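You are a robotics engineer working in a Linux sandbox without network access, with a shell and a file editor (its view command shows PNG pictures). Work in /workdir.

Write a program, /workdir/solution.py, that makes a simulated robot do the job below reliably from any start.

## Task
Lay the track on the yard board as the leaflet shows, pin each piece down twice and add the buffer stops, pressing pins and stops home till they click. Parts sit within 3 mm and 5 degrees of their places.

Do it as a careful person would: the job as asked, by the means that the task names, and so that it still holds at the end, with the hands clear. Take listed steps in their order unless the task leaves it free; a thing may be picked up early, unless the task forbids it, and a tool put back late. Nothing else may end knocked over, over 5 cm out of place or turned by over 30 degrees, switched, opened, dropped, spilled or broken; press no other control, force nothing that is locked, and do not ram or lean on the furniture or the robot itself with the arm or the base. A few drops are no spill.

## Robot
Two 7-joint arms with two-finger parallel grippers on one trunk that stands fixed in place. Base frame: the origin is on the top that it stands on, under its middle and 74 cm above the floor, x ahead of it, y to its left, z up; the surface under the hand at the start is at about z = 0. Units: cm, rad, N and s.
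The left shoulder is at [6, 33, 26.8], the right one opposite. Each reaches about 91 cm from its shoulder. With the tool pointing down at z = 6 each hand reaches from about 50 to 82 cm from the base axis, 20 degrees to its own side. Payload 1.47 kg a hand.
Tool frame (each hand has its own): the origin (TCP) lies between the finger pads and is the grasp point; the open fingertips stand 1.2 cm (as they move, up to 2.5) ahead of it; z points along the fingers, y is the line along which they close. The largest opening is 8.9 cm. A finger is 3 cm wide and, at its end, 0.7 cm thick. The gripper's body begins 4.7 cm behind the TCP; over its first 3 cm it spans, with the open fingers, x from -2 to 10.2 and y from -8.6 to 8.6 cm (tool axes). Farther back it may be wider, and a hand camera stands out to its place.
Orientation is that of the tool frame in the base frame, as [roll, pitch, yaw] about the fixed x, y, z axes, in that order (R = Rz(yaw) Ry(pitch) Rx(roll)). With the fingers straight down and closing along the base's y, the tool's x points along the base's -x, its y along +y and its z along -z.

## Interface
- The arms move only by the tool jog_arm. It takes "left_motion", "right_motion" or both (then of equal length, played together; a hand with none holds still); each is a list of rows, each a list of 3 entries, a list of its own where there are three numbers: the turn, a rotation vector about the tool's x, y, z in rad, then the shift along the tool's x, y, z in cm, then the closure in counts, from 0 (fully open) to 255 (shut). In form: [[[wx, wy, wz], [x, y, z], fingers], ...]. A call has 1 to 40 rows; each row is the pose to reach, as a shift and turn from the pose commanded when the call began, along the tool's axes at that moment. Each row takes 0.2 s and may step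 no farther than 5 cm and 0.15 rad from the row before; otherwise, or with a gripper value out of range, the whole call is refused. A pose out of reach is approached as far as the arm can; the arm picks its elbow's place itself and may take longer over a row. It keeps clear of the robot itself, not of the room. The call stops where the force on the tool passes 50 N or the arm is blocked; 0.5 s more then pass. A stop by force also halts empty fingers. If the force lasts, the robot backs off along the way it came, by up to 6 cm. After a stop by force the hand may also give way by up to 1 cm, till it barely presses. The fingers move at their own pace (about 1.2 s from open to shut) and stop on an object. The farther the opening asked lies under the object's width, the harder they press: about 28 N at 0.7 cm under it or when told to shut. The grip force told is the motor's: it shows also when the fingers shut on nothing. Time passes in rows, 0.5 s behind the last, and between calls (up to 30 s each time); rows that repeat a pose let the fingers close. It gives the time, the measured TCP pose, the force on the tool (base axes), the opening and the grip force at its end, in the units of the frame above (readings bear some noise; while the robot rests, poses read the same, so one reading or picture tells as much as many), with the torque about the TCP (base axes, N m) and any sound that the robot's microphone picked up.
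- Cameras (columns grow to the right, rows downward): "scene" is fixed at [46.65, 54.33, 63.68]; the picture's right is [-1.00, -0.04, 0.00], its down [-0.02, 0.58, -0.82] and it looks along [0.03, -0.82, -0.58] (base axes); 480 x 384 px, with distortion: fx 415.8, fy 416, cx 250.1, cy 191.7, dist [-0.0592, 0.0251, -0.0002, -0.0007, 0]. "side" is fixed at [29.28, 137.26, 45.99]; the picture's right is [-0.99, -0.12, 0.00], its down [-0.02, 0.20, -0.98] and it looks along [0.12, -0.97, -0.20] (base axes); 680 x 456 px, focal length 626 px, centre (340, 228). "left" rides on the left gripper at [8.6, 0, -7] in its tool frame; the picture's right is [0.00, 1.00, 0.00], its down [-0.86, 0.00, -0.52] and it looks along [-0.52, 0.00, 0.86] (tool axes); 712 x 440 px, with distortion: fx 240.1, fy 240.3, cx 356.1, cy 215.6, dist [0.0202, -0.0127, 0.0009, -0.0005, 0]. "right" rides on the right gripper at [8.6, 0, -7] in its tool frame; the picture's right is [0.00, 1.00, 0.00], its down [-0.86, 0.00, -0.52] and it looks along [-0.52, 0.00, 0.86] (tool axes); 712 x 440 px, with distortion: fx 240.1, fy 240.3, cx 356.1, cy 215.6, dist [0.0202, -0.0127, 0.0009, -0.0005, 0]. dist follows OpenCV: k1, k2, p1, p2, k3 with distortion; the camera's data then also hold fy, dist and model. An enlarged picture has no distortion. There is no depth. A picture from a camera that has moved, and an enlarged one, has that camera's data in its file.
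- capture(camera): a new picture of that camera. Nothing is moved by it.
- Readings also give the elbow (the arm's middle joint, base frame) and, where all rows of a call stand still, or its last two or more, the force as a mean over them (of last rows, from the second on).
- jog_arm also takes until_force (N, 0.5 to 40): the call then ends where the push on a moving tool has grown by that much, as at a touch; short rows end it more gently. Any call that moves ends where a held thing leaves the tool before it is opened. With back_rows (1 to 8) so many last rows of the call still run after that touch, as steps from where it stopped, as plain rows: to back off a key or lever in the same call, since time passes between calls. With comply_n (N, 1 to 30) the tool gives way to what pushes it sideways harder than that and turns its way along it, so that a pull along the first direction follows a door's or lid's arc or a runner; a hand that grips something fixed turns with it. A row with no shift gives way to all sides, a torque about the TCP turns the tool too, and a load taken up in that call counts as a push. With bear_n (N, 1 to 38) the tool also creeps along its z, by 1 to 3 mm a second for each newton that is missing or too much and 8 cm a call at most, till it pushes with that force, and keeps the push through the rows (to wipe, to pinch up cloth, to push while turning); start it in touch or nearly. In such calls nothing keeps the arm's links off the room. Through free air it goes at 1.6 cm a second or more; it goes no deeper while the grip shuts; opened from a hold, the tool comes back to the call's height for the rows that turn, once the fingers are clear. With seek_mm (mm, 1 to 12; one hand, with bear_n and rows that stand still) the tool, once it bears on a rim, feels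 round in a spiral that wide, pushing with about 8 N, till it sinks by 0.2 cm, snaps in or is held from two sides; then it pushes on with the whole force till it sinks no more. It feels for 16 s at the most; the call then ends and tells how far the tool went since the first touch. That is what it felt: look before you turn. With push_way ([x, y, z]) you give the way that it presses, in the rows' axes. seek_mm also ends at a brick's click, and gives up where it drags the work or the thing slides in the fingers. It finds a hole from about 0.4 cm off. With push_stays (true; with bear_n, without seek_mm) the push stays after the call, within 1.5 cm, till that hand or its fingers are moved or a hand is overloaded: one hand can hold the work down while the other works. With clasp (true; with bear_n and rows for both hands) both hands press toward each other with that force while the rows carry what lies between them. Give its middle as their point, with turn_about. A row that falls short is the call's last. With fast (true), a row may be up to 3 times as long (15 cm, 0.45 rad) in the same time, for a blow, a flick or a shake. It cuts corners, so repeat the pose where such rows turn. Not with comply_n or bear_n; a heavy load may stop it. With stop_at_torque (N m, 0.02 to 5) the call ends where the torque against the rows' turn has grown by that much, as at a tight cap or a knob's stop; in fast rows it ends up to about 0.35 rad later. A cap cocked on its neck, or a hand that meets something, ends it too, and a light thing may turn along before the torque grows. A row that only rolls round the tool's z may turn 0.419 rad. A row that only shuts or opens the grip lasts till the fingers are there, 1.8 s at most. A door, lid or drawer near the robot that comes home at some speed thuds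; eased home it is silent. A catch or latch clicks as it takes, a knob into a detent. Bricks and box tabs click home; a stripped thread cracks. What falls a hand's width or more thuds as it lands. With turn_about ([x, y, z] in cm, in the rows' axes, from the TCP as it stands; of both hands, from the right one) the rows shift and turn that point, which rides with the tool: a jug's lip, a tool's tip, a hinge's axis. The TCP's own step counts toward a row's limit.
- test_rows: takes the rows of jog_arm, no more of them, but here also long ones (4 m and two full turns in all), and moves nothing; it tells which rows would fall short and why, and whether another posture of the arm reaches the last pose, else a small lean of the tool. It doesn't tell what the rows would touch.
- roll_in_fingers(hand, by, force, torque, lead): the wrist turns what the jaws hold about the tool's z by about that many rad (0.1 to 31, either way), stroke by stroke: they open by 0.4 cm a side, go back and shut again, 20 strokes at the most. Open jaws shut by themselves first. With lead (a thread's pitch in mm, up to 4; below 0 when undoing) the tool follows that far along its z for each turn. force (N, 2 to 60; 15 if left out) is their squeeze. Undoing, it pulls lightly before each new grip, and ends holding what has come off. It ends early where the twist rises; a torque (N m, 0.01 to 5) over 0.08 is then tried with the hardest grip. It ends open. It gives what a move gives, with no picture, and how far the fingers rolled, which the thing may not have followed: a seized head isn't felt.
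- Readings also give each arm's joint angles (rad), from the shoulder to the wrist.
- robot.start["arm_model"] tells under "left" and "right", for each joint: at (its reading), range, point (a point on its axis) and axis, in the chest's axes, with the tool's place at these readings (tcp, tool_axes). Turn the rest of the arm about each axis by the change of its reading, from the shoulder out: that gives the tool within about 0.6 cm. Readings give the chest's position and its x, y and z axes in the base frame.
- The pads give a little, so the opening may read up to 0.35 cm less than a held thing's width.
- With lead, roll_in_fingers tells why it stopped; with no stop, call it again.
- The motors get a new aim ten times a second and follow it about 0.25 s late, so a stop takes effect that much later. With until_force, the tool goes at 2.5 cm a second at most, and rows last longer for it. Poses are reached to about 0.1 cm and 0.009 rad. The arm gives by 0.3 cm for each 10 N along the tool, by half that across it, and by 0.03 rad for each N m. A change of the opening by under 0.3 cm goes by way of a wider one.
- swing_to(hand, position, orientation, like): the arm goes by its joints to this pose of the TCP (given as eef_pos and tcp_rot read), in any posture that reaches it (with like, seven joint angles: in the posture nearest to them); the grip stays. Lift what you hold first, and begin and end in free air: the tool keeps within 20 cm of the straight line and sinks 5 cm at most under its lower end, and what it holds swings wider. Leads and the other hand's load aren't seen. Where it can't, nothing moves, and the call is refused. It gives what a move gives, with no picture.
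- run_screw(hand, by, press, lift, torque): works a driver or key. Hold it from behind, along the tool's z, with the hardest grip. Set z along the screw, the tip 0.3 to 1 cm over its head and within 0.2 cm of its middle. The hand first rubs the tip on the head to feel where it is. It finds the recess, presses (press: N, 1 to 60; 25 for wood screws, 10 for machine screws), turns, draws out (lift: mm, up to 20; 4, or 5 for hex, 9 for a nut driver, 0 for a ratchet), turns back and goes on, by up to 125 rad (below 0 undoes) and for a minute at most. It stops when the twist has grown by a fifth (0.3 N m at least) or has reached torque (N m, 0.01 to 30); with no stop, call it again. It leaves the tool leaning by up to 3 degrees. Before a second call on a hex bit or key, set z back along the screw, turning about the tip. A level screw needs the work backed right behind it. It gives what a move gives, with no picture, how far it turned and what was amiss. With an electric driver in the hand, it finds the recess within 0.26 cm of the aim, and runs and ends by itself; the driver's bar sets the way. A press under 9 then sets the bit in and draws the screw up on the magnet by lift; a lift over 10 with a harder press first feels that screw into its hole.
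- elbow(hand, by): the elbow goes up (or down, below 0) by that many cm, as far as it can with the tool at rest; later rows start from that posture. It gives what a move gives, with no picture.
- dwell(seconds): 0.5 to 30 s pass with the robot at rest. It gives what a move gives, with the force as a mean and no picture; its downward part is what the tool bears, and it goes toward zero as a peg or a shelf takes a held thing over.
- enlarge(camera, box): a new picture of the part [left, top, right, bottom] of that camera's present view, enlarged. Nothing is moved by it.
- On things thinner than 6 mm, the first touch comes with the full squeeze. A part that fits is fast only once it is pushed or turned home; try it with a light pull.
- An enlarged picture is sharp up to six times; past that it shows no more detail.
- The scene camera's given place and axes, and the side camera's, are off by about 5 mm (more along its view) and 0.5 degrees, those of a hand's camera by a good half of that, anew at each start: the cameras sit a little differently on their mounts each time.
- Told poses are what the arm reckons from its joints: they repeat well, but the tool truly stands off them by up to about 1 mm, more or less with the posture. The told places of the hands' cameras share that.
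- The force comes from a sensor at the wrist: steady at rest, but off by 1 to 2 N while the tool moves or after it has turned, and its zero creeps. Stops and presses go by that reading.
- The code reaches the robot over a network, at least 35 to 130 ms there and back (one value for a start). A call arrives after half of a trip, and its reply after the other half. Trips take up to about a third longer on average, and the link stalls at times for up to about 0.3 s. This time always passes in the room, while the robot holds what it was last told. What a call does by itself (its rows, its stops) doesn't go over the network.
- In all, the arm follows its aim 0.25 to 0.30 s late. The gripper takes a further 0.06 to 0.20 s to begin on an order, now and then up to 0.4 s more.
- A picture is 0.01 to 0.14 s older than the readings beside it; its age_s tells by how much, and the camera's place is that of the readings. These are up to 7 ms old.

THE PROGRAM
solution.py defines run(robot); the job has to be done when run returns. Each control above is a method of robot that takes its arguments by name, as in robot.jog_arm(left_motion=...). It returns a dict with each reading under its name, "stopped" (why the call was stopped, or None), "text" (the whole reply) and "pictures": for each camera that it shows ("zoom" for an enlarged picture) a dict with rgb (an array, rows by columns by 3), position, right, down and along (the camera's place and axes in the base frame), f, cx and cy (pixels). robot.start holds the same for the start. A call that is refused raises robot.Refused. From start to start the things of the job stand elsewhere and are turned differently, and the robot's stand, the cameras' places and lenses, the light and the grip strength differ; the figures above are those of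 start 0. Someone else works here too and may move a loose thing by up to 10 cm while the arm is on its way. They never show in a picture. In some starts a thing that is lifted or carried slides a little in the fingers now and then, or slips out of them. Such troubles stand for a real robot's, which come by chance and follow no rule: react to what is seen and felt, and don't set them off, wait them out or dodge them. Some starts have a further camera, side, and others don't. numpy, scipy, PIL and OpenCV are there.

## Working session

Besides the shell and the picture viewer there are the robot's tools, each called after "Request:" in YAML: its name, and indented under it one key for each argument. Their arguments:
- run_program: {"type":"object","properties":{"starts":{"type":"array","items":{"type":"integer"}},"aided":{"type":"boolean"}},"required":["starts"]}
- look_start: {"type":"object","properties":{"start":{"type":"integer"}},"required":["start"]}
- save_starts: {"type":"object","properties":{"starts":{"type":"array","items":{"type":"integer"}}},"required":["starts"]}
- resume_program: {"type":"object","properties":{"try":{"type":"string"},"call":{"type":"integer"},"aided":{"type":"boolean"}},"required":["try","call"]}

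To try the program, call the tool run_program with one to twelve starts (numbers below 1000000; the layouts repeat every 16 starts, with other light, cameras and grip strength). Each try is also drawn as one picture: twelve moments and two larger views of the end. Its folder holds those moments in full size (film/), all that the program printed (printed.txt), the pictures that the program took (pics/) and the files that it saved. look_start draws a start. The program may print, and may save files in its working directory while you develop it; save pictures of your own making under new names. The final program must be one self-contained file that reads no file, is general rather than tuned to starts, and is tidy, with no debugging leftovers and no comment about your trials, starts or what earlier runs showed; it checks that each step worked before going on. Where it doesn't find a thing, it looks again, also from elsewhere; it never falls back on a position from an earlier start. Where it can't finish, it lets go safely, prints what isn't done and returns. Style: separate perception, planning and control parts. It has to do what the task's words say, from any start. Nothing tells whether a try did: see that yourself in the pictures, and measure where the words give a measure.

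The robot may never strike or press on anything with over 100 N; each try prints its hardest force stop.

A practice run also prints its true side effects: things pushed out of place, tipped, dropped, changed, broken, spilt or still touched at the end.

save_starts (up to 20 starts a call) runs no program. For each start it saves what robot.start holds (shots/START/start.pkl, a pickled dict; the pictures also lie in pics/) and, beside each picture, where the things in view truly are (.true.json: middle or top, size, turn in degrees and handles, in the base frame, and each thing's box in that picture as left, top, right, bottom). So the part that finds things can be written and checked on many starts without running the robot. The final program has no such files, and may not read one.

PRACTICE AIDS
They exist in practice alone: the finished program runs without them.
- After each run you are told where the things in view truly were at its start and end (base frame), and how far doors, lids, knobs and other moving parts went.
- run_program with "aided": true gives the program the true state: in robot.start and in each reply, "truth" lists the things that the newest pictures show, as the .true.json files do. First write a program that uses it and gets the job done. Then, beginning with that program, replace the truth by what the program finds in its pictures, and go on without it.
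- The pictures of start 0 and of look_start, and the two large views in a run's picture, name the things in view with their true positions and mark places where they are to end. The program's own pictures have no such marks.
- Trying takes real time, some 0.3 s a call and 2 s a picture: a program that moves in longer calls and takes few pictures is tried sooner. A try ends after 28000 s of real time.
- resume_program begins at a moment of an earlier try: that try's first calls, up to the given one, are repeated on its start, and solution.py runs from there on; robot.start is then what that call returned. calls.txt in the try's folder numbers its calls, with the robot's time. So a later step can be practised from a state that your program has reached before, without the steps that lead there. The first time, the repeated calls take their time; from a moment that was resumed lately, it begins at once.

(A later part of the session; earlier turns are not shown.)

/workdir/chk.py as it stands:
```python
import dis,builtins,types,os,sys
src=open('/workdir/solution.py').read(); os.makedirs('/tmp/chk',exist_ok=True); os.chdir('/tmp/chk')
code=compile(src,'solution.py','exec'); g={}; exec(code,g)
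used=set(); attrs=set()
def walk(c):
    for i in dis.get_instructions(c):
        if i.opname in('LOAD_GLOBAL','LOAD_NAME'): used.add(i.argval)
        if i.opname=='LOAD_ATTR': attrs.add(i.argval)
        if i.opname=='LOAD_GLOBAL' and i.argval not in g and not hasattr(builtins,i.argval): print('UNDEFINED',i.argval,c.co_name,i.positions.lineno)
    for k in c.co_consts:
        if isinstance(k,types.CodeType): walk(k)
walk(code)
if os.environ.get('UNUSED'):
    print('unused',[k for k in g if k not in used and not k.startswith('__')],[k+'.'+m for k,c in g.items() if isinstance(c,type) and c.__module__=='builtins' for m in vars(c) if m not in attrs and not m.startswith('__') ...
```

```bash
cd /workdir && wc -l src/*.py && cat build.sh && cat exp/_o.py && awk 'length>120 {print FILENAME": "FNR": "length}' src/*.py | wc -l
```

```text
   152 src/a_geom.py
   132 src/b_parts.py
    72 src/c0_view.py
   143 src/c1_calib.py
   254 src/c2_red.py
   110 src/c3_track.py
    96 src/c4_board.py
   195 src/c5_scene.py
    90 src/d0_kin.py
   193 src/d1_plan.py
   333 src/d2_grasp.py
   257 src/e0_hand.py
   162 src/e1_scout.py
   252 src/e2_handle.py
   251 src/f_job.py
  2692 total
cat src/*.py exp/dbg.py "$@" > solution.py; python3 - < chk.py; date
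MAXCALL=1200
24
```

```bash
cd /workdir && cat src/a_geom.py src/b_parts.py src/c0_view.py src/c1_calib.py
```

```text
"""Lay the yard's track as the leaflet shows, pin it down and add the buffer stops.

Units are cm, rad and N. Poses are 4 x 4 matrices, in the base frame unless a name says otherwise.
The file has five parts: geometry, perception, planning, control and the job itself.
"""
import collections
import contextlib
import functools
import itertools

import cv2
import numpy as np
from scipy import ndimage
from scipy.optimize import least_squares
from scipy.spatial.transform import Rotation

# ======================================================================================
# Geometry
# ======================================================================================

DEG = np.pi / 180
EX, EY, EZ = np.eye(3)
LEVEL = EX + EY


def unit(v):
    v = np.asarray(v, float)
    return v / np.maximum(np.linalg.norm(v, axis=-1, keepdims=True), 1e-12)


def norm(v):
    return np.linalg.norm(v, axis=-1)


def rot(vector):
    return Rotation.from_rotvec(vector).as_matrix()


def rotvec(matrix):
    return Rotation.from_matrix(matrix).as_rotvec()


def pose(position=(0, 0, 0), axes=None):
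    T = np.eye(4)
    T[:3, 3] = position
    if axes is not None:
        T[:3, :3] = axes
    return T


def turn(vector):
    return pose(axes=rot(vector))


def nudge(six):
    """The pose of a shift (first three numbers) and a rotation vector (last three)."""
    return pose(six[:3], rot(six[3:6]))


def flat_pose(x, y, z, yaw):
    return pose((x, y, z), rot(yaw * EZ))


def inv(T):
    return pose(-T[:3, :3].T @ T[:3, 3], T[:3, :3].T)


def apply(T, points):
    return np.asarray(points, float) @ T[:3, :3].T + T[:3, 3]


def raised(T, height):
    return pose(height * EZ) @ T


def backed(T, distance):
    return T @ pose(-distance * EZ)


def heading(angle):
    return np.array([np.cos(angle), np.sin(angle), 0.0])


def compass(count):
    return np.arange(count) * 2 * np.pi / count


def bearing(v):
    return float(np.arctan2(v[1], v[0]))


def angle_between(a, b):
    return float(np.arccos(np.clip(unit(a) @ unit(b), -1, 1)))


def axes_from(z, x):
    """Axes with the given z, and x as near to the given one as can be."""
    z = unit(z)
    y = unit(np.cross(z, x))
    return np.column_stack([np.cross(y, z), y, z])


def pointing_down(yaw, tilt=0.0):
    """Tool axes with the camera's side toward yaw and the fingers tilted toward that side."""
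    return axes_from(-EZ, heading(yaw)) @ rot(tilt * EY)


def pose_gap(A, B):
    """Distance and angle between two poses."""
    return float(norm(A[:3, 3] - B[:3, 3])), float(norm(rotvec(A[:3, :3].T @ B[:3, :3])))


def corners(low, high):
    return np.where([(i, j, k) for i in (0, 1) for j in (0, 1) for k in (0, 1)], high, low).astype(float)


class Box:
    """A solid block, given by its lowest and highest corner in some frame."""

    def __init__(self, frame, low, high):
        low, high = np.array(low, float), np.array(high, float)
        self.frame = frame @ pose((low + high) / 2)
        self.half = (high - low) / 2

    def corners(self):
        return apply(self.frame, corners(-self.half, self.half))

    def distance(self, points):
        """Distance from the surface, below zero inside."""
        out = np.abs((points - self.frame[:3, 3]) @ self.frame[:3, :3]) - self.half
        return norm(np.maximum(out, 0)) + np.minimum(out.max(axis=-1), 0)


def distance_to(boxes, points):
    nearest = np.full(np.shape(points)[:-1], 1e3)
    for box in boxes:
        nearest = np.minimum(nearest, box.distance(points))
    return nearest


class Trouble(Exception):
    """A step did not work out; spot is where things may no longer lie as they did."""

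    def __init__(self, message, spot=None):
        super().__init__(message)
        self.spot = spot


class Refusal(Trouble):
    """The robot turned a call down, and nothing moved."""


# ======================================================================================
# The shapes of the gripper and of the kit
# ======================================================================================

FULL_OPENING, FINGER_HALF = 8.9, 1.6
CAMERA_PLACE = np.array([8.625, 0, -7])
TOLD_MOUNT = pose(CAMERA_PLACE, axes_from((-0.518, 0, 0.8554), EY))


def fingertip(opening):
    """How far the fingertips stand ahead of the TCP; the fingers swing on 5.5 cm links."""
    return float(np.sqrt(5.5 ** 2 - (opening / 2 - 0.9) ** 2) - 3.0)


# The board's frame lies on the table under its middle, x toward the buffer stops.
BOARD_TOP = 2.1
BOARD_HALF = np.array([28.5, 8.0])
CURVE_RADIUS, CURVE_ANGLE = 43.8, 22.5 * DEG
PIECE_LENGTH = CURVE_RADIUS * np.sin(CURVE_ANGLE)
ROAD_OFFSET = CURVE_RADIUS * (1 - np.cos(CURVE_ANGLE))
TRACK_START = -26.2
TRACK_WIDTH, RAILS_WIDTH = 3.3, 1.9
SLEEPER_HEIGHT, RING_HEIGHT, TRACK_HEIGHT = 0.8, 0.85, 1.1
RING_SHARES = np.array([2.5, 14.5]) / 17
SOCKETS = np.array([[26.2, ROAD_OFFSET, BOARD_TOP], [26.2, -ROAD_OFFSET, BOARD_TOP]])


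def road(bend, shares, offset=0.0):
    """Points beside the middle line of a road that starts along x and bends left (1), right (-1) or not."""
    shares = np.asarray(shares, float)
    if not bend:
        return np.stack([PIECE_LENGTH * shares, offset + 0 * shares, 0 * shares], axis=-1)
    angle, radius = CURVE_ANGLE * shares, CURVE_RADIUS - bend * offset
    return np.stack([radius * np.sin(angle), bend * (CURVE_RADIUS - radius * np.cos(angle)), 0 * angle], axis=-1)


# A piece's frame lies on its underside where its roads start; the rings sit on the first road.
ROADS = {"straight": (0,), "curve": (-1,), "point": (0, 1)}


def rings_of(kind):
    return road(ROADS[kind][0], RING_SHARES) + RING_HEIGHT * EZ


LAYOUT = [("point", flat_pose(TRACK_START, -ROAD_OFFSET, BOARD_TOP, 0)),
          ("straight", flat_pose(TRACK_START + PIECE_LENGTH, -ROAD_OFFSET, BOARD_TOP, 0)),
          ("straight", flat_pose(TRACK_START + 2 * PIECE_LENGTH, -ROAD_OFFSET, BOARD_TOP, 0)),
          ("curve", flat_pose(TRACK_START + PIECE_LENGTH, 0, BOARD_TOP, CURVE_ANGLE)),
          ("straight", flat_pose(TRACK_START + 2 * PIECE_LENGTH, ROAD_OFFSET, BOARD_TOP, 0))]
HOLES = np.vstack([apply(place, rings_of(kind) * LEVEL) for kind, place in LAYOUT])


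# A pin's frame lies in the middle of its head, z toward the needle. Profiles are (z, radius).
HEAD_HALF, HEAD_RADIUS, NEEDLE_END = 0.85, 0.6, 2.35
HEAD_GRIP = 0.48  # how far down the head the fingertips may reach without meeting the rails
HEAD_PROFILES = [[(-0.85, 0.54), (-0.81, 0.595), (-0.62, 0.595), (-0.51, 0.43)], [(-0.7, 0.43), (0.7, 0.43)],
                 [(0.49, 0.43), (0.67, 0.595), (0.82, 0.595), (0.85, 0.54)]]


def turned_solid(profile):
    return np.array([radius * heading(angle) + z * EZ for z, radius in profile for angle in compass(28)])


HEAD_SOLIDS = [turned_solid(profile) for profile in HEAD_PROFILES]
HEAD_FACE = turned_solid([(HEAD_HALF, 0.54)])


def pin_pose(centre, axis):
    return pose(centre, axes_from(axis, EZ if abs(unit(axis)[2]) < 0.9 else EX))


# A buffer stop's frame lies under its peg, x away from the red beam.
PEG_LENGTH, STOP_WIDTH = 0.6, 3.2
BEAM_MIDDLE = np.array([-1.275, 0, 2.6])
BEAM = BEAM_MIDDLE + corners((-0.25, -1.6, -0.25), (0.25, 1.6, 0.25))
STOP_BODY = corners((-1.15, -1.57, PEG_LENGTH), (1.15, 1.57, 2.33))
STOP_BALLAST = np.array([(-0.7, -1.41, 2.35), (0.98, -1.41, 2.35), (0.98, 1.41, 2.35), (-0.7, 1.41, 2.35)])

# The frame of the tray with the cork block lies on the table under the block's middle.
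TRAY_TOP, BATTEN_TOP, CORK_TOP = 0.6, 1.3, 2.4
CORK_HALF = np.array([8.8, 3.3])
CORK_HOLES = np.array([(x, y, CORK_TOP) for x in np.arange(-2, 3) * 3.7 for y in (-1.8, 1.8)])
TRAY_BLOCKS = ([((-29.0, -10.2, 0), (10.0, 3.8, TRAY_TOP)), ((*-CORK_HALF, 0), (*CORK_HALF, CORK_TOP))]
               + [((x - 0.3, -8.9, 0), (x + 0.3, -5.8, 1.2)) for x in (-4.8, -3.1, 3.2, 4.9)]
               + [((x - 0.4, -8.2, 0), (x + 0.4, 1.8, BATTEN_TOP)) for x in (-25.3, -14.25)])
# What lies under a straight or a curve as it comes: its share of a tray, and two battens.
BED_BLOCKS = ([((-9.7, -3.5, 0), (9.7, 3.5, TRAY_TOP))]
              + [((x - 0.4, -3.5, 0), (x + 0.4, 3.5, BATTEN_TOP)) for x in (-5.5, 5.5)])


def road_blocks(bend):
    half = PIECE_LENGTH / 8 + 0.1 * abs(bend)
    return [Box(flat_pose(*road(bend, share), bend * CURVE_ANGLE * share), (-half, -width / 2, 0), (half, width / 2, top))
            for share in np.arange(1, 8, 2) / 8 for width, top in ((TRACK_WIDTH, SLEEPER_HEIGHT), (RAILS_WIDTH, TRACK_HEIGHT))]


BLOCKS = {kind: [box for bend in bends for box in road_blocks(bend)] for kind, bends in ROADS.items()}
BLOCKS["pin"] = [Box(pose(), (-HEAD_RADIUS, -HEAD_RADIUS, -HEAD_HALF), (HEAD_RADIUS, HEAD_RADIUS, HEAD_HALF)),
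                 Box(pose(), (-0.1, -0.1, HEAD_HALF), (0.1, 0.1, NEEDLE_END))]
BLOCKS["stop"] = [Box(pose(), (-1.5, -1.6, PEG_LENGTH), (1.2, 1.6, 2.85)), Box(pose(), (-0.5, -0.7, 0), (0.5, 0.7, 0.6))]
MIDDLES = {"pin": np.zeros(3), "stop": 2 * EZ, **{kind: rings_of(kind).mean(axis=0) for kind in ROADS}}


class Part:
    """A track piece, a pin or a stop, with its pose."""

    def __init__(self, kind, frame):
        self.kind, self.frame = kind, frame
        self.middle = apply(frame, MIDDLES[kind])

    def moved(self, change):
        return Part(self.kind, change @ self.frame)

    def boxes(self):
        return [Box(self.frame @ box.frame, -box.half, box.half) for box in BLOCKS[self.kind]]

    def corners(self):
        return np.vstack([box.corners() for box in self.boxes()])


# The leaflet's steps in their order, each as the part in its place on the board.
PIECES = [Part(kind, place) for kind, place in LAYOUT]
PINS = [Part("pin", pin_pose(hole + (RING_HEIGHT + HEAD_HALF) * EZ, -EZ)) for hole in HOLES]
STOPS = [Part("stop", pose(socket - PEG_LENGTH * EZ)) for socket in SOCKETS]
STEPS = PIECES[:1] + PINS[:2] + PIECES[1:] + PINS[2:] + STOPS


def pins_of(piece):
    first = 2 * PIECES.index(piece)
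    return PINS[first:first + 2]


# ======================================================================================
# Perception
# ======================================================================================

def camera_frame(picture):
    axes = np.column_stack([picture["right"], picture["down"], picture["along"]])
    return pose(picture["position"], Rotation.from_matrix(axes).as_matrix())


class View:
    """A picture together with its camera."""

    def __init__(self, picture, tool=None, mount=None, opening=None):
        self.rgb = np.asarray(picture["rgb"], np.float32)
        self.height, self.width = self.rgb.shape[:2]
        self.frame = camera_frame(picture) if tool is None else tool @ mount
        self.focal = np.array([picture["f"], picture.get("fy", picture["f"])])
        self.centre = np.array([picture["cx"], picture["cy"]]) - 0.5
        self.dist = np.array(picture.get("dist", np.zeros(5)), float)
        self.tool, self.opening = tool, opening
        self.gray = self.rgb.mean(axis=2)

    @property
    def eye(self):
        return self.frame[:3, 3]

    def project(self, points, frame=None):
        local = apply(inv(self.frame if frame is None else frame), points)
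        depth = np.maximum(local[..., 2], 1e-3)
        x, y = local[..., 0] / depth, local[..., 1] / depth
        if self.dist.any():
            k1, k2, p1, p2, _ = self.dist
            x, y = np.clip(x, -5, 5), np.clip(y, -5, 5)
            r2 = np.minimum(x * x + y * y, 3.5)
            gain = 1 + k1 * r2 + k2 * r2 * r2
            x, y = (x * gain + 2 * p1 * x * y + p2 * (r2 + 2 * x * x),
                    y * gain + 2 * p2 * x * y + p1 * (r2 + 2 * y * y))
        return np.stack([x, y], axis=-1) * self.focal + self.centre

    def rays(self, pixels):
        flat = (np.asarray(pixels, float).reshape(-1, 1, 2) - self.centre) / self.focal
        if self.dist.any() and len(flat):
            flat = cv2.undistortPoints(flat, np.eye(3), self.dist)
        rays = unit(np.column_stack([flat[:, 0], np.ones(len(flat))])) @ self.frame[:3, :3].T
        return rays.reshape(np.shape(pixels)[:-1] + (3,))

    def on_level(self, pixels, z):
        """Where the rays of these pixels meet the level z."""
        rays = self.rays(pixels)
        return self.eye + rays * ((z - self.eye[2]) / np.minimum(rays[..., 2:], -1e-3))

    def scale(self, point):
        """Pixels per cm at that point."""
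        return self.focal[0] / max((point - self.eye) @ self.frame[:3, 2], 1.0)

    def holds(self, pixels, border=0):
        x, y = pixels[..., 0], pixels[..., 1]
        return (x >= border) & (x <= self.width - 1 - border) & (y >= border) & (y <= self.height - 1 - border)


def sample(image, pixels):
    return ndimage.map_coordinates(image, [pixels[..., 1], pixels[..., 0]], order=1, mode="nearest")


def triangulate(views, pixels):
    """The point where the rays of one pixel from each view meet, and by how much they miss it."""
    rays = np.array([view.rays(pixel) for view, pixel in zip(views, pixels)])
    across = np.eye(3) - np.einsum("ni,nj->nij", rays, rays)
    point = np.linalg.lstsq(across.sum(axis=0), sum(a @ view.eye for a, view in zip(across, views)), rcond=None)[0]
    return point, norm(across[0] @ (point - views[0].eye))


def finger_outlines(opening):
    """Corner points of the blocks that make up the fingers and the gripper's body, in the tool frame."""
    half, tip = opening / 2, fingertip(opening)
    blocks = [((-1.7, half - 0.03, tip - 3.9), (1.7, half + 0.8, tip + 0.05)),
              ((-1.1, half, tip - 4), (1.1, half + 1.45, tip - 1)),
              ((-1.6, half, -8), (1.6, half + 2.2, tip - 3.6)),
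              ((-1.2, half + 1, -8), (1.2, half + 6.5, tip - 4.8))]
    outlines = [corners(low, high) * (1, side, 1) for low, high in blocks for side in (-1, 1)]
    return outlines + [corners((-3.3, -9, -8), (3.3, 9, -4.5))]


def hidden_by_fingers(view):
    """The pixels that the camera's own gripper covers."""
    mask = np.zeros((view.height, view.width), np.uint8)
    if view.tool is not None:
        for block in finger_outlines(view.opening):
            pixels = np.round(view.project(apply(view.tool, block))).astype(np.int32)
            cv2.fillConvexPoly(mask, cv2.convexHull(pixels), 1)
    return mask.astype(bool)


def in_sight(view, points, border=6):
    pixels = view.project(points)
    covered = ndimage.maximum_filter(hidden_by_fingers(view), 2 * border + 1)
    return view.holds(pixels, border) & (sample(covered.astype(np.float32), pixels) < 0.5)


def rising_edges(image, pixels, normals, reach):
    """Along each normal, where the image rises most (in pixels from the given one), and by how much."""
    steps = np.arange(-reach - 3, reach + 3.01, 0.5)
    profile = sample(image, pixels[:, None] + steps[:, None] * normals[:, None])
    slope = ndimage.gaussian_filter1d(profile, 2.0, axis=1, order=1)
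    best = 6 + slope[:, 6:-6].argmax(axis=1)
    before, peak, after = (slope[np.arange(len(best)), best + k] for k in (-1, 0, 1))
    bend = np.minimum(before - 2 * peak + after, -1e-9)
    return steps[best] + 0.5 * np.clip(0.5 * (before - after) / bend, -1, 1), 6 * peak


def image_normals(view, points, tangents, outward, frame=None):
    """Pixels of points on edges, and the edges' outward normals in the picture."""
    pixels = view.project(points, frame)
    along = unit(view.project(points + 0.05 * tangents, frame) - pixels)
    normals = along[:, ::-1] * (1, -1)
    away = view.project(points + 0.05 * outward, frame) - pixels
    return pixels, normals * np.sign(np.sum(normals * away, axis=1, keepdims=True))


# Edges of a finger that show against the background: both ends, from the pad's face and the tip, and the way out.
FINGER_EDGES = np.array([[(-1.1, 0.005, 0.015), (0.9, 0.005, 0.015), (0, -1, 0)],
                         [(-1.565, 0.005, -0.6), (-1.565, 0.005, -2.8), (0, -1, 0)],
                         [(1.52, 0.71, -0.5), (1.52, 0.71, -1.4), (0, 1, 0)],
                         [(1.5, 0.3, -0.07), (1.5, 0.6, -0.07), (0, 0, 1)]])


def finger_edges(opening):
    """Points on those edges of both fingers, with tangents and ways out, in the tool frame."""
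    parts = []
    for first, last, outward in FINGER_EDGES:
        points = np.linspace(first, last, 8) + (0, 0.5065 * opening, fingertip(opening) - 0.004 * opening)
        part = np.array([points, np.tile(unit(last - first), (8, 1)), np.tile(outward, (8, 1))])
        parts += [part, part * (1, -1, 1)]
    return np.concatenate(parts, axis=1)


def match_fingers(view, mount, reach):
    """Points on the fingers' edges (tool frame), the pixels where they show and the normals there."""
    points, tangents, outward = finger_edges(view.opening)
    pixels, normals = image_normals(view, points, tangents, outward, mount)
    shade = np.sqrt(ndimage.gaussian_filter(view.gray, 0.7))
    offsets, rises = rising_edges(shade, pixels, normals, reach)
    good = view.holds(pixels, reach + 3) & (rises > 0.8)
    return points[good], (pixels + offsets[:, None] * normals)[good], normals[good]


def finger_misfit(views, matches, mount):
    """How far the fingers' edges show from where this mount puts them, in cm."""
    return np.concatenate([np.sum((view.project(points, mount) - pixels) * normals, axis=1) * 12 / view.focal[0]
                           for view, (points, pixels, normals) in zip(views, matches)])


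MOUNT_SPREAD = np.array([0.3, 0.3, 0.3, 0.15 * DEG, 0.15 * DEG, 0.15 * DEG])


def mount_from_fingers(views, told):
    """The camera's true place on the hand, from pictures of the fingers; the first shows them nearly shut."""
    view = views[0]
    pixels, normals = image_normals(view, *finger_edges(view.opening), told)
    shade = np.sqrt(ndimage.gaussian_filter(view.gray, 2))
    scale = view.focal[0] / 12
    shifts = np.stack(np.meshgrid(*[np.arange(-0.8, 0.8, 0.02) * scale] * 2), axis=-1).reshape(-1, 1, 2)
    contrast = sample(shade, pixels + 4 * normals + shifts) - 1.5 * sample(shade, pixels - 4 * normals + shifts)
    change = np.zeros(6)
    change[:2] = -shifts[contrast.mean(axis=1).argmax(), 0] / scale
    for reach in (14, 6, 3):
        matches = [match_fingers(view, told @ nudge(change), reach) for view in views]
        change = least_squares(lambda x: np.r_[finger_misfit(views, matches, told @ nudge(x)) / 0.02, x / MOUNT_SPREAD],
                               change, loss="cauchy" if reach < 14 else "soft_l1", f_scale=1.5).x
    misfit = np.abs(finger_misfit(views, matches, told @ nudge(change)))
    if np.sum(misfit < 0.025) < 42 * len(views):
        raise Trouble("the fingers do not show clearly")
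    return told @ nudge(change)


def patch(view, image, centre, radius, cell):
    """The image as seen from straight above on the level of centre, and the cells' places."""
    steps = np.arange(-round(radius / cell), round(radius / cell) + 1) * cell
    places = centre + np.stack([*np.meshgrid(steps, steps), np.zeros((len(steps),) * 2)], axis=-1)
    return sample(image, view.project(places)), places


def peak_place(score, places):
    """Where the score is highest, to a part of a cell, and its value there."""
    i, j = np.unravel_index(score[1:-1, 1:-1].argmax(), score[1:-1, 1:-1].shape)
    around = score[i:i + 3, j:j + 3]
    place = places[i + 1, j + 1].copy()
    for line, step in ((around[:, 1], places[1, 0] - places[0, 0]), (around[1], places[0, 1] - places[0, 0])):
        place += step * np.clip(0.5 * (line[0] - line[2]) / min(line[0] - 2 * line[1] + line[2], -1e-9), -1, 1)
    return place, float(around[1, 1])


def find_hole(view, guess, reach):
    """The small dark hole near the guess, on its level, or None."""
    cell = 0.03
    gray, places = patch(view, view.gray, guess, reach + 0.4, cell)
    gray = ndimage.gaussian_filter(gray, 0.06 / cell)
    rim = np.abs(np.hypot(*np.mgrid[-11:12, -11:12]) - 10.5) < 0.6
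    darkness = 1 - gray / np.maximum(ndimage.minimum_filter(gray, footprint=rim), 1)
    darkness[norm(places - guess) > reach] = -1
    place, depth = peak_place(darkness, places)
    if depth < 0.15:
        return None
    return peak_place(np.where(norm(places - place) < 0.15, -gray, -255), places)[0]


def find_socket(view, guess, reach):
    """The middle of the dark socket near the guess, on its level, or None."""
    cell = 0.03
    gray, places = patch(view, view.gray, guess, reach + 1.2, cell)
    labels = ndimage.label(ndimage.gaussian_filter(gray, 1.5) < 0.68 * np.median(gray))[0]
    inside = labels == np.bincount(labels[norm(places - guess) < 0.5], minlength=2)[1:].argmax() + 1
    return places[inside].mean(axis=0) if 0.8 < inside.sum() * cell ** 2 < 2.4 else None
```

```bash
cd /workdir && cat src/c2_red.py src/c3_track.py src/c4_board.py
```

```text
def redness(view):
    return view.rgb @ np.float32([1, -2, 1])


def red_mask(view, least=0.42):
    red, gray = (ndimage.gaussian_filter(image, 0.7) for image in (redness(view), view.gray))
    return ndimage.binary_fill_holes(ndimage.binary_opening(red > least * gray + 7))


def red_or_pink_mask(view):
    """The red pixels, and the whole of any patch that glare has largely washed out."""
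    red, pink = red_mask(view), red_mask(view, 0.2)
    labels, count = ndimage.label(pink)
    return red | (pink & (ndimage.mean(red, labels, np.arange(count + 1)) < 0.6)[labels])


def hull_of(view, solid, frame):
    """The corners of a convex solid's silhouette, and the outward normal of the side that follows each."""
    pixels = view.project(apply(frame, solid))
    hull = pixels[cv2.convexHull(pixels.astype(np.float32), returnPoints=False)[:, 0]]
    return hull, unit(np.roll(hull, -1, axis=0) - hull)[:, ::-1] * (1, -1)


def outside_by(view, pixels, solids, frame):
    """How far each pixel lies outside the silhouette of these convex solids, in cm."""
    distance = np.full(len(pixels), 1e3)
    for solid in solids:
        hull, normals = hull_of(view, solid, frame)
        distance = np.minimum(distance, (pixels @ normals.T - np.sum(hull * normals, axis=1)).max(axis=1))
    return distance / view.scale(frame[:3, 3])


def silhouette(view, solids, frame):
    mask = np.zeros((view.height, view.width), np.uint8)
    for solid in solids:
        hull = hull_of(view, solid, frame)[0]
        hull -= 0.5 * unit(hull - hull.mean(axis=0))
        cv2.fillConvexPoly(mask, np.round(16 * np.clip(hull, -1e4, 1e4)).astype(np.int32), 1, shift=4)
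    return mask.astype(bool)


class Outline:
    """The edge of a red patch in a view, less what borders on covered pixels or the picture's rim."""

    def __init__(self, view, mask, covered):
        self.view, self.mask, self.covered = view, mask, covered
        contours = cv2.findContours(mask.astype(np.uint8), cv2.RETR_EXTERNAL, cv2.CHAIN_APPROX_NONE)[0]
        pixels = np.vstack(contours)[:, 0].astype(float)
        pixels = pixels[::1 + len(pixels) // 200]
        smooth = cv2.GaussianBlur(mask.astype(np.float32), (0, 0), 2)
        inward = unit(np.stack([sample(slope, pixels) for slope in np.gradient(smooth)[::-1]], axis=-1))
        pixels += inward * rising_edges(redness(view), pixels, inward, 2)[0][:, None]
        near_cover = cv2.dilate(covered.astype(np.float32), np.ones((5, 5)))
        clear = view.holds(pixels, 3) & (sample(near_cover, pixels) == 0)
        self.pixels, self.clear_share = pixels[clear], clear.mean()
        inside = np.argwhere(mask)[:, ::-1]
        self.area, self.middle = len(inside), inside.mean(axis=0)
        spreads, ways = np.linalg.eigh(np.cov(inside.T))
        self.long_way, self.slimness = ways[:, 1], np.sqrt(spreads[1] / max(spreads[0], 0.1))

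    def misfit(self, solids, frame):
        return outside_by(self.view, self.pixels, solids, frame)

    def noise(self, frame):
        return 0.008 + 0.45 / self.view.scale(frame[:3, 3])

    def level_way(self, z):
        """The patch's long way, if it lay on that level."""
        first, second = self.view.on_level(np.array([self.middle, self.middle + 5 * self.long_way]), z)
        return unit(second - first)


def halves(mask):
    """A patch cut in two, across its length and along it."""
    inside = np.argwhere(mask)
    offsets = np.moveaxis(np.indices(mask.shape), 0, -1) - inside.mean(axis=0)
    return [mask & (side * offsets @ way > 0) for way in np.linalg.eigh(np.cov(inside.T))[1].T for side in (-1, 1)]


def red_patches(view, near):
    """Outlines that may be a pin's head or a stop's beam as far off as that point; big patches also count halved."""
    count, labels, stats, _ = cv2.connectedComponentsWithStats(red_or_pink_mask(view).astype(np.uint8))
    covered, outlines = hidden_by_fingers(view), []
    for k in range(1, count):
        area = stats[k, cv2.CC_STAT_AREA] / view.scale(near) ** 2
        if 0.35 < area < 9 and stats[k, cv2.CC_STAT_AREA] > 12:
            mask = labels == k
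            outlines += [Outline(view, part, covered | (mask & ~part))
                         for part in [mask] + (halves(mask) if area > 2.7 else [])]
    return [outline for outline in outlines if outline.clear_share > 0.2]


def tempered(errors):
    """Errors scaled down so that the far-off ones count little in a sum of squares."""
    return np.sign(errors) * np.sqrt(2 * np.log1p(errors ** 2 / 2))


def head_misfit(outline, pin):
    """The end face that shows may mirror the room and lose its red, so its whole rim counts as an edge."""
    misfit = outline.misfit(HEAD_SOLIDS, pin)
    facing = apply(inv(pin), outline.view.eye)[2]
    if abs(facing) < HEAD_HALF + 0.3:
        return misfit
    off_rim = outline.misfit([HEAD_FACE * (1, 1, np.sign(facing))], pin)
    return np.where((misfit < 0) & (np.abs(off_rim) < -0.5 * misfit), off_rim, misfit)


def fit_pin(outlines, guess, prior=lambda pin: []):
    """The pin's pose that explains the outlines best, and the cost per edge point."""
    def placed(x):
        return guess @ nudge(np.r_[x, 0])

    def misfit(x):
        pin = placed(x)
        edges = np.concatenate([head_misfit(outline, pin) / outline.noise(guess) for outline in outlines])
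        return np.r_[tempered(edges), prior(pin)]

    fit = least_squares(misfit, np.zeros(5), max_nfev=25, ftol=1e-3, x_scale=0.3)
    return placed(fit.x), fit.cost / len(fit.fun)


def needle_contrast(view, pin):
    """How strongly a thin line shows where this pin's needle would be."""
    centre, axis = pin[:3, 3], pin[:3, 2]
    across = unit(np.cross(axis, centre - view.eye))
    lengths, offsets = np.linspace(HEAD_HALF + 0.1, NEEDLE_END - 0.25, 30), np.arange(-10, 11) * 0.02
    pixels = view.project(centre + lengths[:, None, None] * axis + offsets[:, None] * across)
    strip = np.log(sample(view.gray, pixels) + 15).reshape(5, 6, -1).mean(axis=1)
    left, right = strip[:, 5:-5] - strip[:, :-10], strip[:, 5:-5] - strip[:, 10:]
    ridge = np.where(left * right > 0, np.minimum(np.abs(left), np.abs(right)), 0)
    return float(np.median(ridge, axis=0).max())


def flipped(pin):
    return pin @ turn(np.pi * EX)


def explain_as_pin(outlines, point):
    way = outlines[0].level_way(point[2])
    pin, cost = None, np.inf
    for axis in (way, EZ, way + EZ, way - EZ):
        if cost > 0.35:
            pin, cost = min((pin, cost), fit_pin(outlines, pin_pose(point, axis)), key=lambda fit: fit[1])
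    pin = max(pin, flipped(pin), key=lambda one: sum(needle_contrast(outline.view, one) for outline in outlines))
    return Part("pin", pin_pose(pin[:3, 3], pin[:3, 2])), cost


def stop_edges(view, stop):
    """Points on a stop's edges from dark to light, round its body and its ballast; their pixels and normals."""
    body = apply(stop, STOP_BODY)
    ring = body[cv2.convexHull(view.project(body).astype(np.float32), returnPoints=False)[:, 0]]
    sides = [(a, b, 1) for a, b in zip(ring, np.roll(ring, -1, axis=0))]
    if unit(view.eye - apply(stop, 2 * EZ)) @ stop[:3, 2] > 0.3:
        ballast = apply(stop, STOP_BALLAST)
        sides += [(a, b, 3) for a, b in zip(ballast, ballast[1:])]
    points, normals = [], []
    for a, b, density in sides:
        along = view.project(b) - view.project(a)
        count = int(2.5 * density * norm(along) / view.scale(a))
        points += list(np.linspace(a, b, count + 2)[1:-1])
        normals += [unit(along)[::-1] * (1, -1)] * count
    points, normals = np.array(points), np.array(normals)
    pixels = view.project(points)
    clear = (outside_by(view, pixels, [BEAM], stop) > 0.15) & view.holds(pixels, 4)
    return points[clear], pixels[clear], normals[clear]


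def stop_contrast(view, stop):
    _, pixels, normals = stop_edges(view, stop)
    step = normals * max(0.09 * view.scale(stop[:3, 3]), 1.2)
    dark, light = (np.log(sample(view.gray, pixels + side * step) + 10) for side in (-1, 2))
    return np.sum(np.minimum(light - dark, 0.6) - 0.15) / 25


def beam_misfit(outline, stop):
    """The beam's sides may not show red, and the body may hide a part of it."""
    misfits = [outline.misfit([BEAM], stop), outline.misfit([BEAM[1::2]], stop)]
    if apply(inv(stop), outline.view.eye)[2] < 6:
        misfits.append(np.maximum(np.abs(outline.misfit([STOP_BODY], stop)), misfits[0]))
    return np.choose(np.argmin(np.abs(misfits), axis=0), misfits)


def fit_stop(outlines, guess, reach=0.0, prior=lambda stop: []):
    """The stop's pose by its beam's outlines and its other edges within reach, and the cost per edge point."""
    edges = []
    for outline in outlines if reach else []:
        view = outline.view
        points, pixels, normals = stop_edges(view, guess)
        offsets, rises = rising_edges(np.log(view.gray + 10), pixels, normals, int(reach * view.scale(guess[:3, 3])) + 1)
        good = (rises > 0.12) & (sample(np.float32(outline.covered), pixels) == 0)
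        edges.append((outline, apply(inv(guess), points[good]), (pixels + offsets[:, None] * normals)[good], normals[good]))

    def placed(x):
        return guess @ pose(BEAM_MIDDLE) @ nudge(x) @ pose(-BEAM_MIDDLE)

    def misfit(x):
        stop = placed(x)
        errors = [0.5 * beam_misfit(outline, stop) / outline.noise(guess) for outline in outlines]
        for outline, points, pixels, normals in edges:
            off = np.sum((outline.view.project(apply(stop, points)) - pixels) * normals, axis=1)
            errors.append(off / outline.view.scale(guess[:3, 3]) / outline.noise(guess))
        return np.r_[tempered(np.concatenate(errors)), x[4] / 0.1, prior(stop)]

    fit = least_squares(misfit, np.zeros(6), max_nfev=25, ftol=1e-3, x_scale=0.3)
    return placed(fit.x), fit.cost / len(fit.fun)


def explain_as_stop(outlines, point):
    guess = flat_pose(*point, bearing(outlines[0].level_way(point[2])) + np.pi / 2) @ pose(-BEAM_MIDDLE)
    beam = fit_stop(outlines, guess)[0] @ pose(BEAM_MIDDLE)
    beam[:3, :3] = axes_from(EZ - beam[2, 1] * beam[:3, 1], np.cross(beam[:3, 1], EZ))
    guesses = [raised(beam @ turn(yaw * EZ) @ turn(roll * EY) @ pose(-BEAM_MIDDLE), lift)
               for yaw in (0, np.pi) for roll in compass(60) for lift in (-0.2, 0)]
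    stop = max((one for one in guesses if apply(one, STOP_BODY)[:, 2].min() > -0.9), default=guess,
               key=lambda one: sum(stop_contrast(outline.view, one) for outline in outlines) + 0.15 * one[2, 2])
    stop, cost = fit_stop(outlines, fit_stop(outlines, stop, 0.2)[0], 0.08)
    if stop[2, 2] > np.cos(9 * DEG):
        stop, cost = fit_stop(outlines, stop, 0.08, lambda one: one[:2, 2] / 0.001)
    return Part("stop", stop), cost


def red_match(outline, part):
    """How well a part's red and a patch cover each other, from 0 to 1."""
    view = outline.view
    shape = silhouette(view, HEAD_SOLIDS if part.kind == "pin" else [BEAM], part.frame)
    both = np.sum(shape & outline.mask)
    if part.kind == "stop":
        seen_from_above = apply(inv(part.frame), view.eye)[2] > 6
        shape &= silhouette(view, [BEAM[1::2]], part.frame) if seen_from_above else ~silhouette(view, [STOP_BODY], part.frame)
    return min(np.sum(shape & outline.mask) / max(np.sum(shape & (outline.mask | ~outline.covered)), 1), both / outline.area)


def find_red_parts(views, near):
    """The pins and stops that show in both views, and the places of red things that are neither."""
    guesses = []
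    for outlines in itertools.product(*(red_patches(view, near) for view in views)):
        point, miss = triangulate(views, [outline.middle for outline in outlines])
        if miss < 0.25 and -0.3 < point[2] < 6.5 and min(outline.clear_share for outline in outlines) > 0.55:
            slim = np.mean([outline.slimness for outline in outlines]) > 3
            part, cost = (explain_as_stop if slim else explain_as_pin)(outlines, point)
            match = np.mean([red_match(outline, part) for outline in outlines])
            guesses.append((cost + 4 * (1 - match), part, outlines, point))
    parts, doubts, used = [], [], [np.zeros_like(view.gray, bool) for view in views]
    for cost, part, outlines, point in sorted(guesses, key=lambda guess: guess[0]):
        is_new = all(norm(part.middle - other.middle) > 0.9 for other in parts)
        if is_new and all(taken[outline.mask].mean() < 0.3 for taken, outline in zip(used, outlines)):
            used = [taken | outline.mask for taken, outline in zip(used, outlines)]
            if cost < 2.6:
                parts.append(part)
            else:
                doubts.append(point)
    return parts, doubts


def disc(radius, cell, inner=-1.0):
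    reach = int(np.ceil(radius / cell)) + 1
    distance = np.hypot(*np.mgrid[-reach:reach + 1, -reach:reach + 1]) * cell
    weights = np.clip((radius - distance) / cell + 0.5, 0, 1) * np.clip((distance - inner) / cell + 0.5, 0, 1)
    return np.float32(weights / weights.sum())


def ring_scores(blue, cell):
    """High where a white ring on a dark ground is centred."""
    ring = np.min([cv2.filter2D(blue, -1, part) for part in quarters(disc(0.25, cell, 0.1))], axis=0)
    ground = cv2.filter2D(blue, -1, disc(0.56, cell, 0.38))
    return (ring - ground) / (ring + ground + 40)


def quarters(kernel):
    half = len(kernel) // 2
    y, x = np.mgrid[-half:half + 1, -half:half + 1]
    parts = [kernel * (x * np.cos(a) + y * np.sin(a) >= 0.6 * np.hypot(x, y)) for a in np.arange(8) * 45 * DEG]
    return [np.float32(part / part.sum()) for part in parts]


def find_ring(view, guess, reach):
    """The middle of the white ring near the guess, on its level, or None."""
    cell = 0.03
    blue, places = patch(view, view.rgb[..., 2], guess, reach + 0.6, cell)
    place, score = peak_place(np.where(norm(places - guess) < reach, ring_scores(blue, cell), -1), places)
    if score < 0.15:
        return None
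    sharp = cv2.filter2D(blue, -1, disc(0.27, cell, 0.1)) - cv2.filter2D(blue, -1, disc(0.36, cell, 0.27))
    return peak_place(np.where(norm(places - place) < 0.12, sharp, -255), places)[0]


def flat_fit(model, seen, z):
    """The level pose at height z that lays the model's points on the seen ones."""
    a, b = (np.asarray(points)[:, :2] @ (1, 1j) for points in (model, seen))
    spin = np.exp(1j * np.angle(np.sum((b - b.mean()) * np.conj(a - a.mean()))))
    origin = b.mean() - spin * a.mean()
    return flat_pose(origin.real, origin.imag, z, np.angle(spin))


def ring_candidates(view, centre, radius):
    cell = max(0.06, 0.8 / view.scale(centre))
    blue, places = patch(view, view.rgb[..., 2], centre * LEVEL + 2.4 * EZ, radius, cell)
    scores = ring_scores(blue, cell)
    peaks = places[(scores == ndimage.maximum_filter(scores, int(1 / cell))) & (scores > 0.13)]
    return view.project(peaks[in_sight(view, peaks, 3)])


def find_rings(views, centre, radius):
    rings = []
    for pixels in itertools.product(*(ring_candidates(view, centre, radius) for view in views)):
        point, miss = triangulate(views, pixels)
        if miss < 0.3 and 0.2 < point[2] < 5.5:
            seen = [find_ring(view, point, 0.3) for view in views]
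            if all(place is not None for place in seen):
                rings.append(triangulate(views, [view.project(place) for view, place in zip(views, seen)])[0])
    return rings


def rail_contrast(view, frame, bend, shares):
    """How much brighter than their surroundings the rails of that road show."""
    offsets = np.arange(-14, 15) * 0.025
    points = np.array([[road(bend, shares, side + offset) for offset in offsets] for side in (-0.86, 0.86)])
    strips = np.log(sample(view.gray, view.project(apply(frame, points + TRACK_HEIGHT * EZ))) + 10)
    ridges = strips[:, 10:-10] - np.maximum(strips[:, :-20], strips[:, 20:])
    return float(np.clip(ridges, -0.3, 0.6).mean(axis=(0, 2)).max())


def sleeper_squareness(view, frames, bend):
    """For each frame: near 1 if the sleepers show straight across that road, as when it leans like the piece."""
    offsets = np.outer((-1, 1), (0.12, 0.35, 0.55, 1.2, 1.35)).ravel()
    points = np.array([road(bend, np.linspace(0.03, 0.97, 160), offset) for offset in offsets]) + SLEEPER_HEIGHT * EZ
    pixels = view.project(np.array([apply(frame, points) for frame in frames]))
    edges = np.diff(np.log((sample(view.rgb[..., 0], pixels) + 10) / (sample(view.rgb[..., 2], pixels) + 10)))
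    return edges.mean(axis=1).var(axis=1) / (edges.var(axis=(1, 2)) + 1e-9)


def piece_pose(views, kind, rings):
    """The pose of a piece whose rings are at these two places."""
    def between(first, second):
        along = unit(second - first)
        return pose((first + second) / 2, axes_from(EZ - along[2] * along, along))

    seen, model = between(*rings), inv(between(*rings_of(kind)))
    frames = [seen @ turn(lean * DEG * EX) @ model for lean in range(-51, 52, 3)]
    return frames[sum(sleeper_squareness(view, frames, ROADS[kind][0]) for view in views).argmax()]


def find_pieces(views, centre, radius):
    """The track pieces whose rings both show within that radius, told apart by their rails."""
    def rails(frame, bend, start):
        return np.mean([rail_contrast(view, frame, bend, np.linspace(start, 0.97, 80)) for view in views])

    guesses = []
    for rings in itertools.permutations(find_rings(views, centre, radius), 2):
        for kind, bends in ROADS.items():
            if abs(norm(rings[1] - rings[0]) - norm(np.diff(rings_of(kind), axis=0)[0])) < 0.3:
                frame = piece_pose(views, kind, rings)
                main = rails(frame, bends[0], 0.03)
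                branch = sum(rails(frame, bend, 0.65) - 0.5 * main for bend in bends[1:])
                if main + branch > 0.36:
                    guesses.append((main + branch, Part(kind, frame), np.array(rings)))
    pieces, used = [], np.full((1, 3), np.inf)
    for _, piece, rings in sorted(guesses, key=lambda guess: -guess[0]):
        if norm(rings[:, None] - used).min() > 1:
            pieces.append(piece)
            used = np.vstack([used, rings])
    return pieces


def best_match(evidence, places, marks, blanks, yaws):
    """The level pose at which the evidence is high on the marks and low on the blanks, and its score."""
    cell = norm(places[0, 1] - places[0, 0])
    points = np.vstack([marks, blanks])
    weights = np.r_[np.full(len(marks), 1 / len(marks)), np.full(len(blanks), -1 / len(blanks))]
    reach = int(norm(points[:, :2]).max() / cell) + 3
    best = None, -np.inf
    for yaw in yaws:
        template = np.zeros((2 * reach + 1,) * 2, np.float32)
        columns, rows = np.round(apply(turn(yaw * EZ), points)[:, :2].T / cell).astype(int) + reach
        np.add.at(template, (rows, columns), weights)
        scores = cv2.filter2D(np.float32(evidence), -1, template, borderType=cv2.BORDER_CONSTANT)
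        place, score = peak_place(scores, places)
        if score > best[1]:
            best = flat_pose(place[0], place[1], 0, yaw), score
    return best


def grid_points(half, step):
    x, y = np.meshgrid(*[np.linspace(-size, size, int(2 * size / step) + 1) for size in half])
    return np.column_stack([x.ravel(), y.ravel(), np.zeros(x.size)])


def board_pattern():
    """Points on the dark shoulders that line the roads, and points on the board's bare wood."""
    def lines(offset):
        return np.vstack([apply(place, road(bend, np.linspace(0, 1, 60), offset)) * LEVEL
                          for kind, place in LAYOUT for bend in ROADS[kind]])

    def away_from(points, others, gap):
        return points[norm(points[:, None] - others).min(axis=1) > gap]

    shoulders = away_from(np.vstack([lines(2.05), lines(-2.05)]), lines(0), 2.0)
    return shoulders, away_from(grid_points(BOARD_HALF - (3.5, 1), 0.45), shoulders, 0.9)


def match_board(view, centre, radius, cell, yaws):
    """The board's likeliest pose by the pattern of its shoulders, and a score that is near 1 for a full match."""
    gray, places = patch(view, view.gray, centre * LEVEL + (BOARD_TOP + 0.1) * EZ, radius, cell)
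    shade = np.log(gray + 10)
    width = int(0.9 / cell) * 2 + 1
    lines = cv2.morphologyEx(shade, cv2.MORPH_BLACKHAT, cv2.getStructuringElement(cv2.MORPH_ELLIPSE, (width, width)))
    evidence = np.minimum(lines / 0.4, 1) * in_sight(view, places, 2)
    return best_match(ndimage.gaussian_filter(evidence, 0.6), places, *board_pattern(), yaws)


def fit_holes(views, guess, holes):
    """The level pose near the guess at which these holes show in the views, or None; and how often one showed."""
    pairs = [(hole, find_hole(view, apply(guess, hole), 0.7))
             for view in views for hole in holes[in_sight(view, apply(guess, holes))]]
    pairs = [pair for pair in pairs if pair[1] is not None]
    while len(pairs) >= 9:
        holes, seen = map(np.array, zip(*pairs))
        frame = flat_fit(holes, seen, 0)
        errors = norm(apply(frame, holes) - seen)
        if errors.max() < 0.2:
            return frame, len(pairs)
        del pairs[errors.argmax()]
    return None, 0


def find_board(views, guess):
    """The board's exact pose from views that show most of it, or None."""
    yaws = bearing(guess[:3, 0]) + np.arange(-8, 8.1, 0.5) * DEG
    rough = max((match_board(view, guess[:3, 3], 40, 0.2, yaws) for view in views), key=lambda match: match[1])[0]
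    return fit_holes(views, rough, HOLES)[0]


def find_cork(views, centre, radius, bench):
    """The frame of the tray with the cork block, by the block's orange top and its holes, or None."""
    evidence = []
    for view in views:
        warmth, places = patch(view, np.log((view.rgb[..., 0] + 5) / (view.rgb[..., 1] + 5)),
                               centre * LEVEL + CORK_TOP * EZ, radius + 10, 0.2)
        evidence.append(np.where(warmth < 0.7, np.maximum(warmth, 0), 0) * in_sight(view, places))
    around = grid_points(CORK_HALF + 1, 0.25)
    inside = np.all(np.abs(around[:, :2]) < CORK_HALF, axis=1)
    rim = inside & np.any(np.abs(around[:, :2]) > CORK_HALF - 1.5, axis=1)
    yaws = bearing(bench[:3, 0]) + np.arange(-45, 46, 2) * DEG
    rough = best_match(np.min(evidence, axis=0), places, around[rim], around[~inside], yaws)[0]
    fits = [fit_holes(views, rough @ pose(shift * EX), CORK_HOLES) for shift in np.arange(-4, 5) * 0.925]
    tray, count = max(fits, key=lambda fit: fit[1])
    return tray if count > 12 and all(in_sight(view, apply(tray, CORK_HOLES), 6).all() for view in views) else None


def bench_frame(views, board):
    """The board's frame, turned if need be so that y points away from the side where the loose red parts lie."""
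    lead = 0
    for view in views:
        if 10 < view.eye[2]:
            rows, columns = np.nonzero(red_mask(view))
            x, y, _ = apply(inv(board), view.on_level(np.column_stack([columns, rows]), 1.2)).T
            lead += np.sum(np.sign(y)[(np.abs(x) < 50) & (np.abs(y) > 9) & (np.abs(y) < 30)])
    return board if lead < 0 else board @ turn(np.pi * EZ)
```

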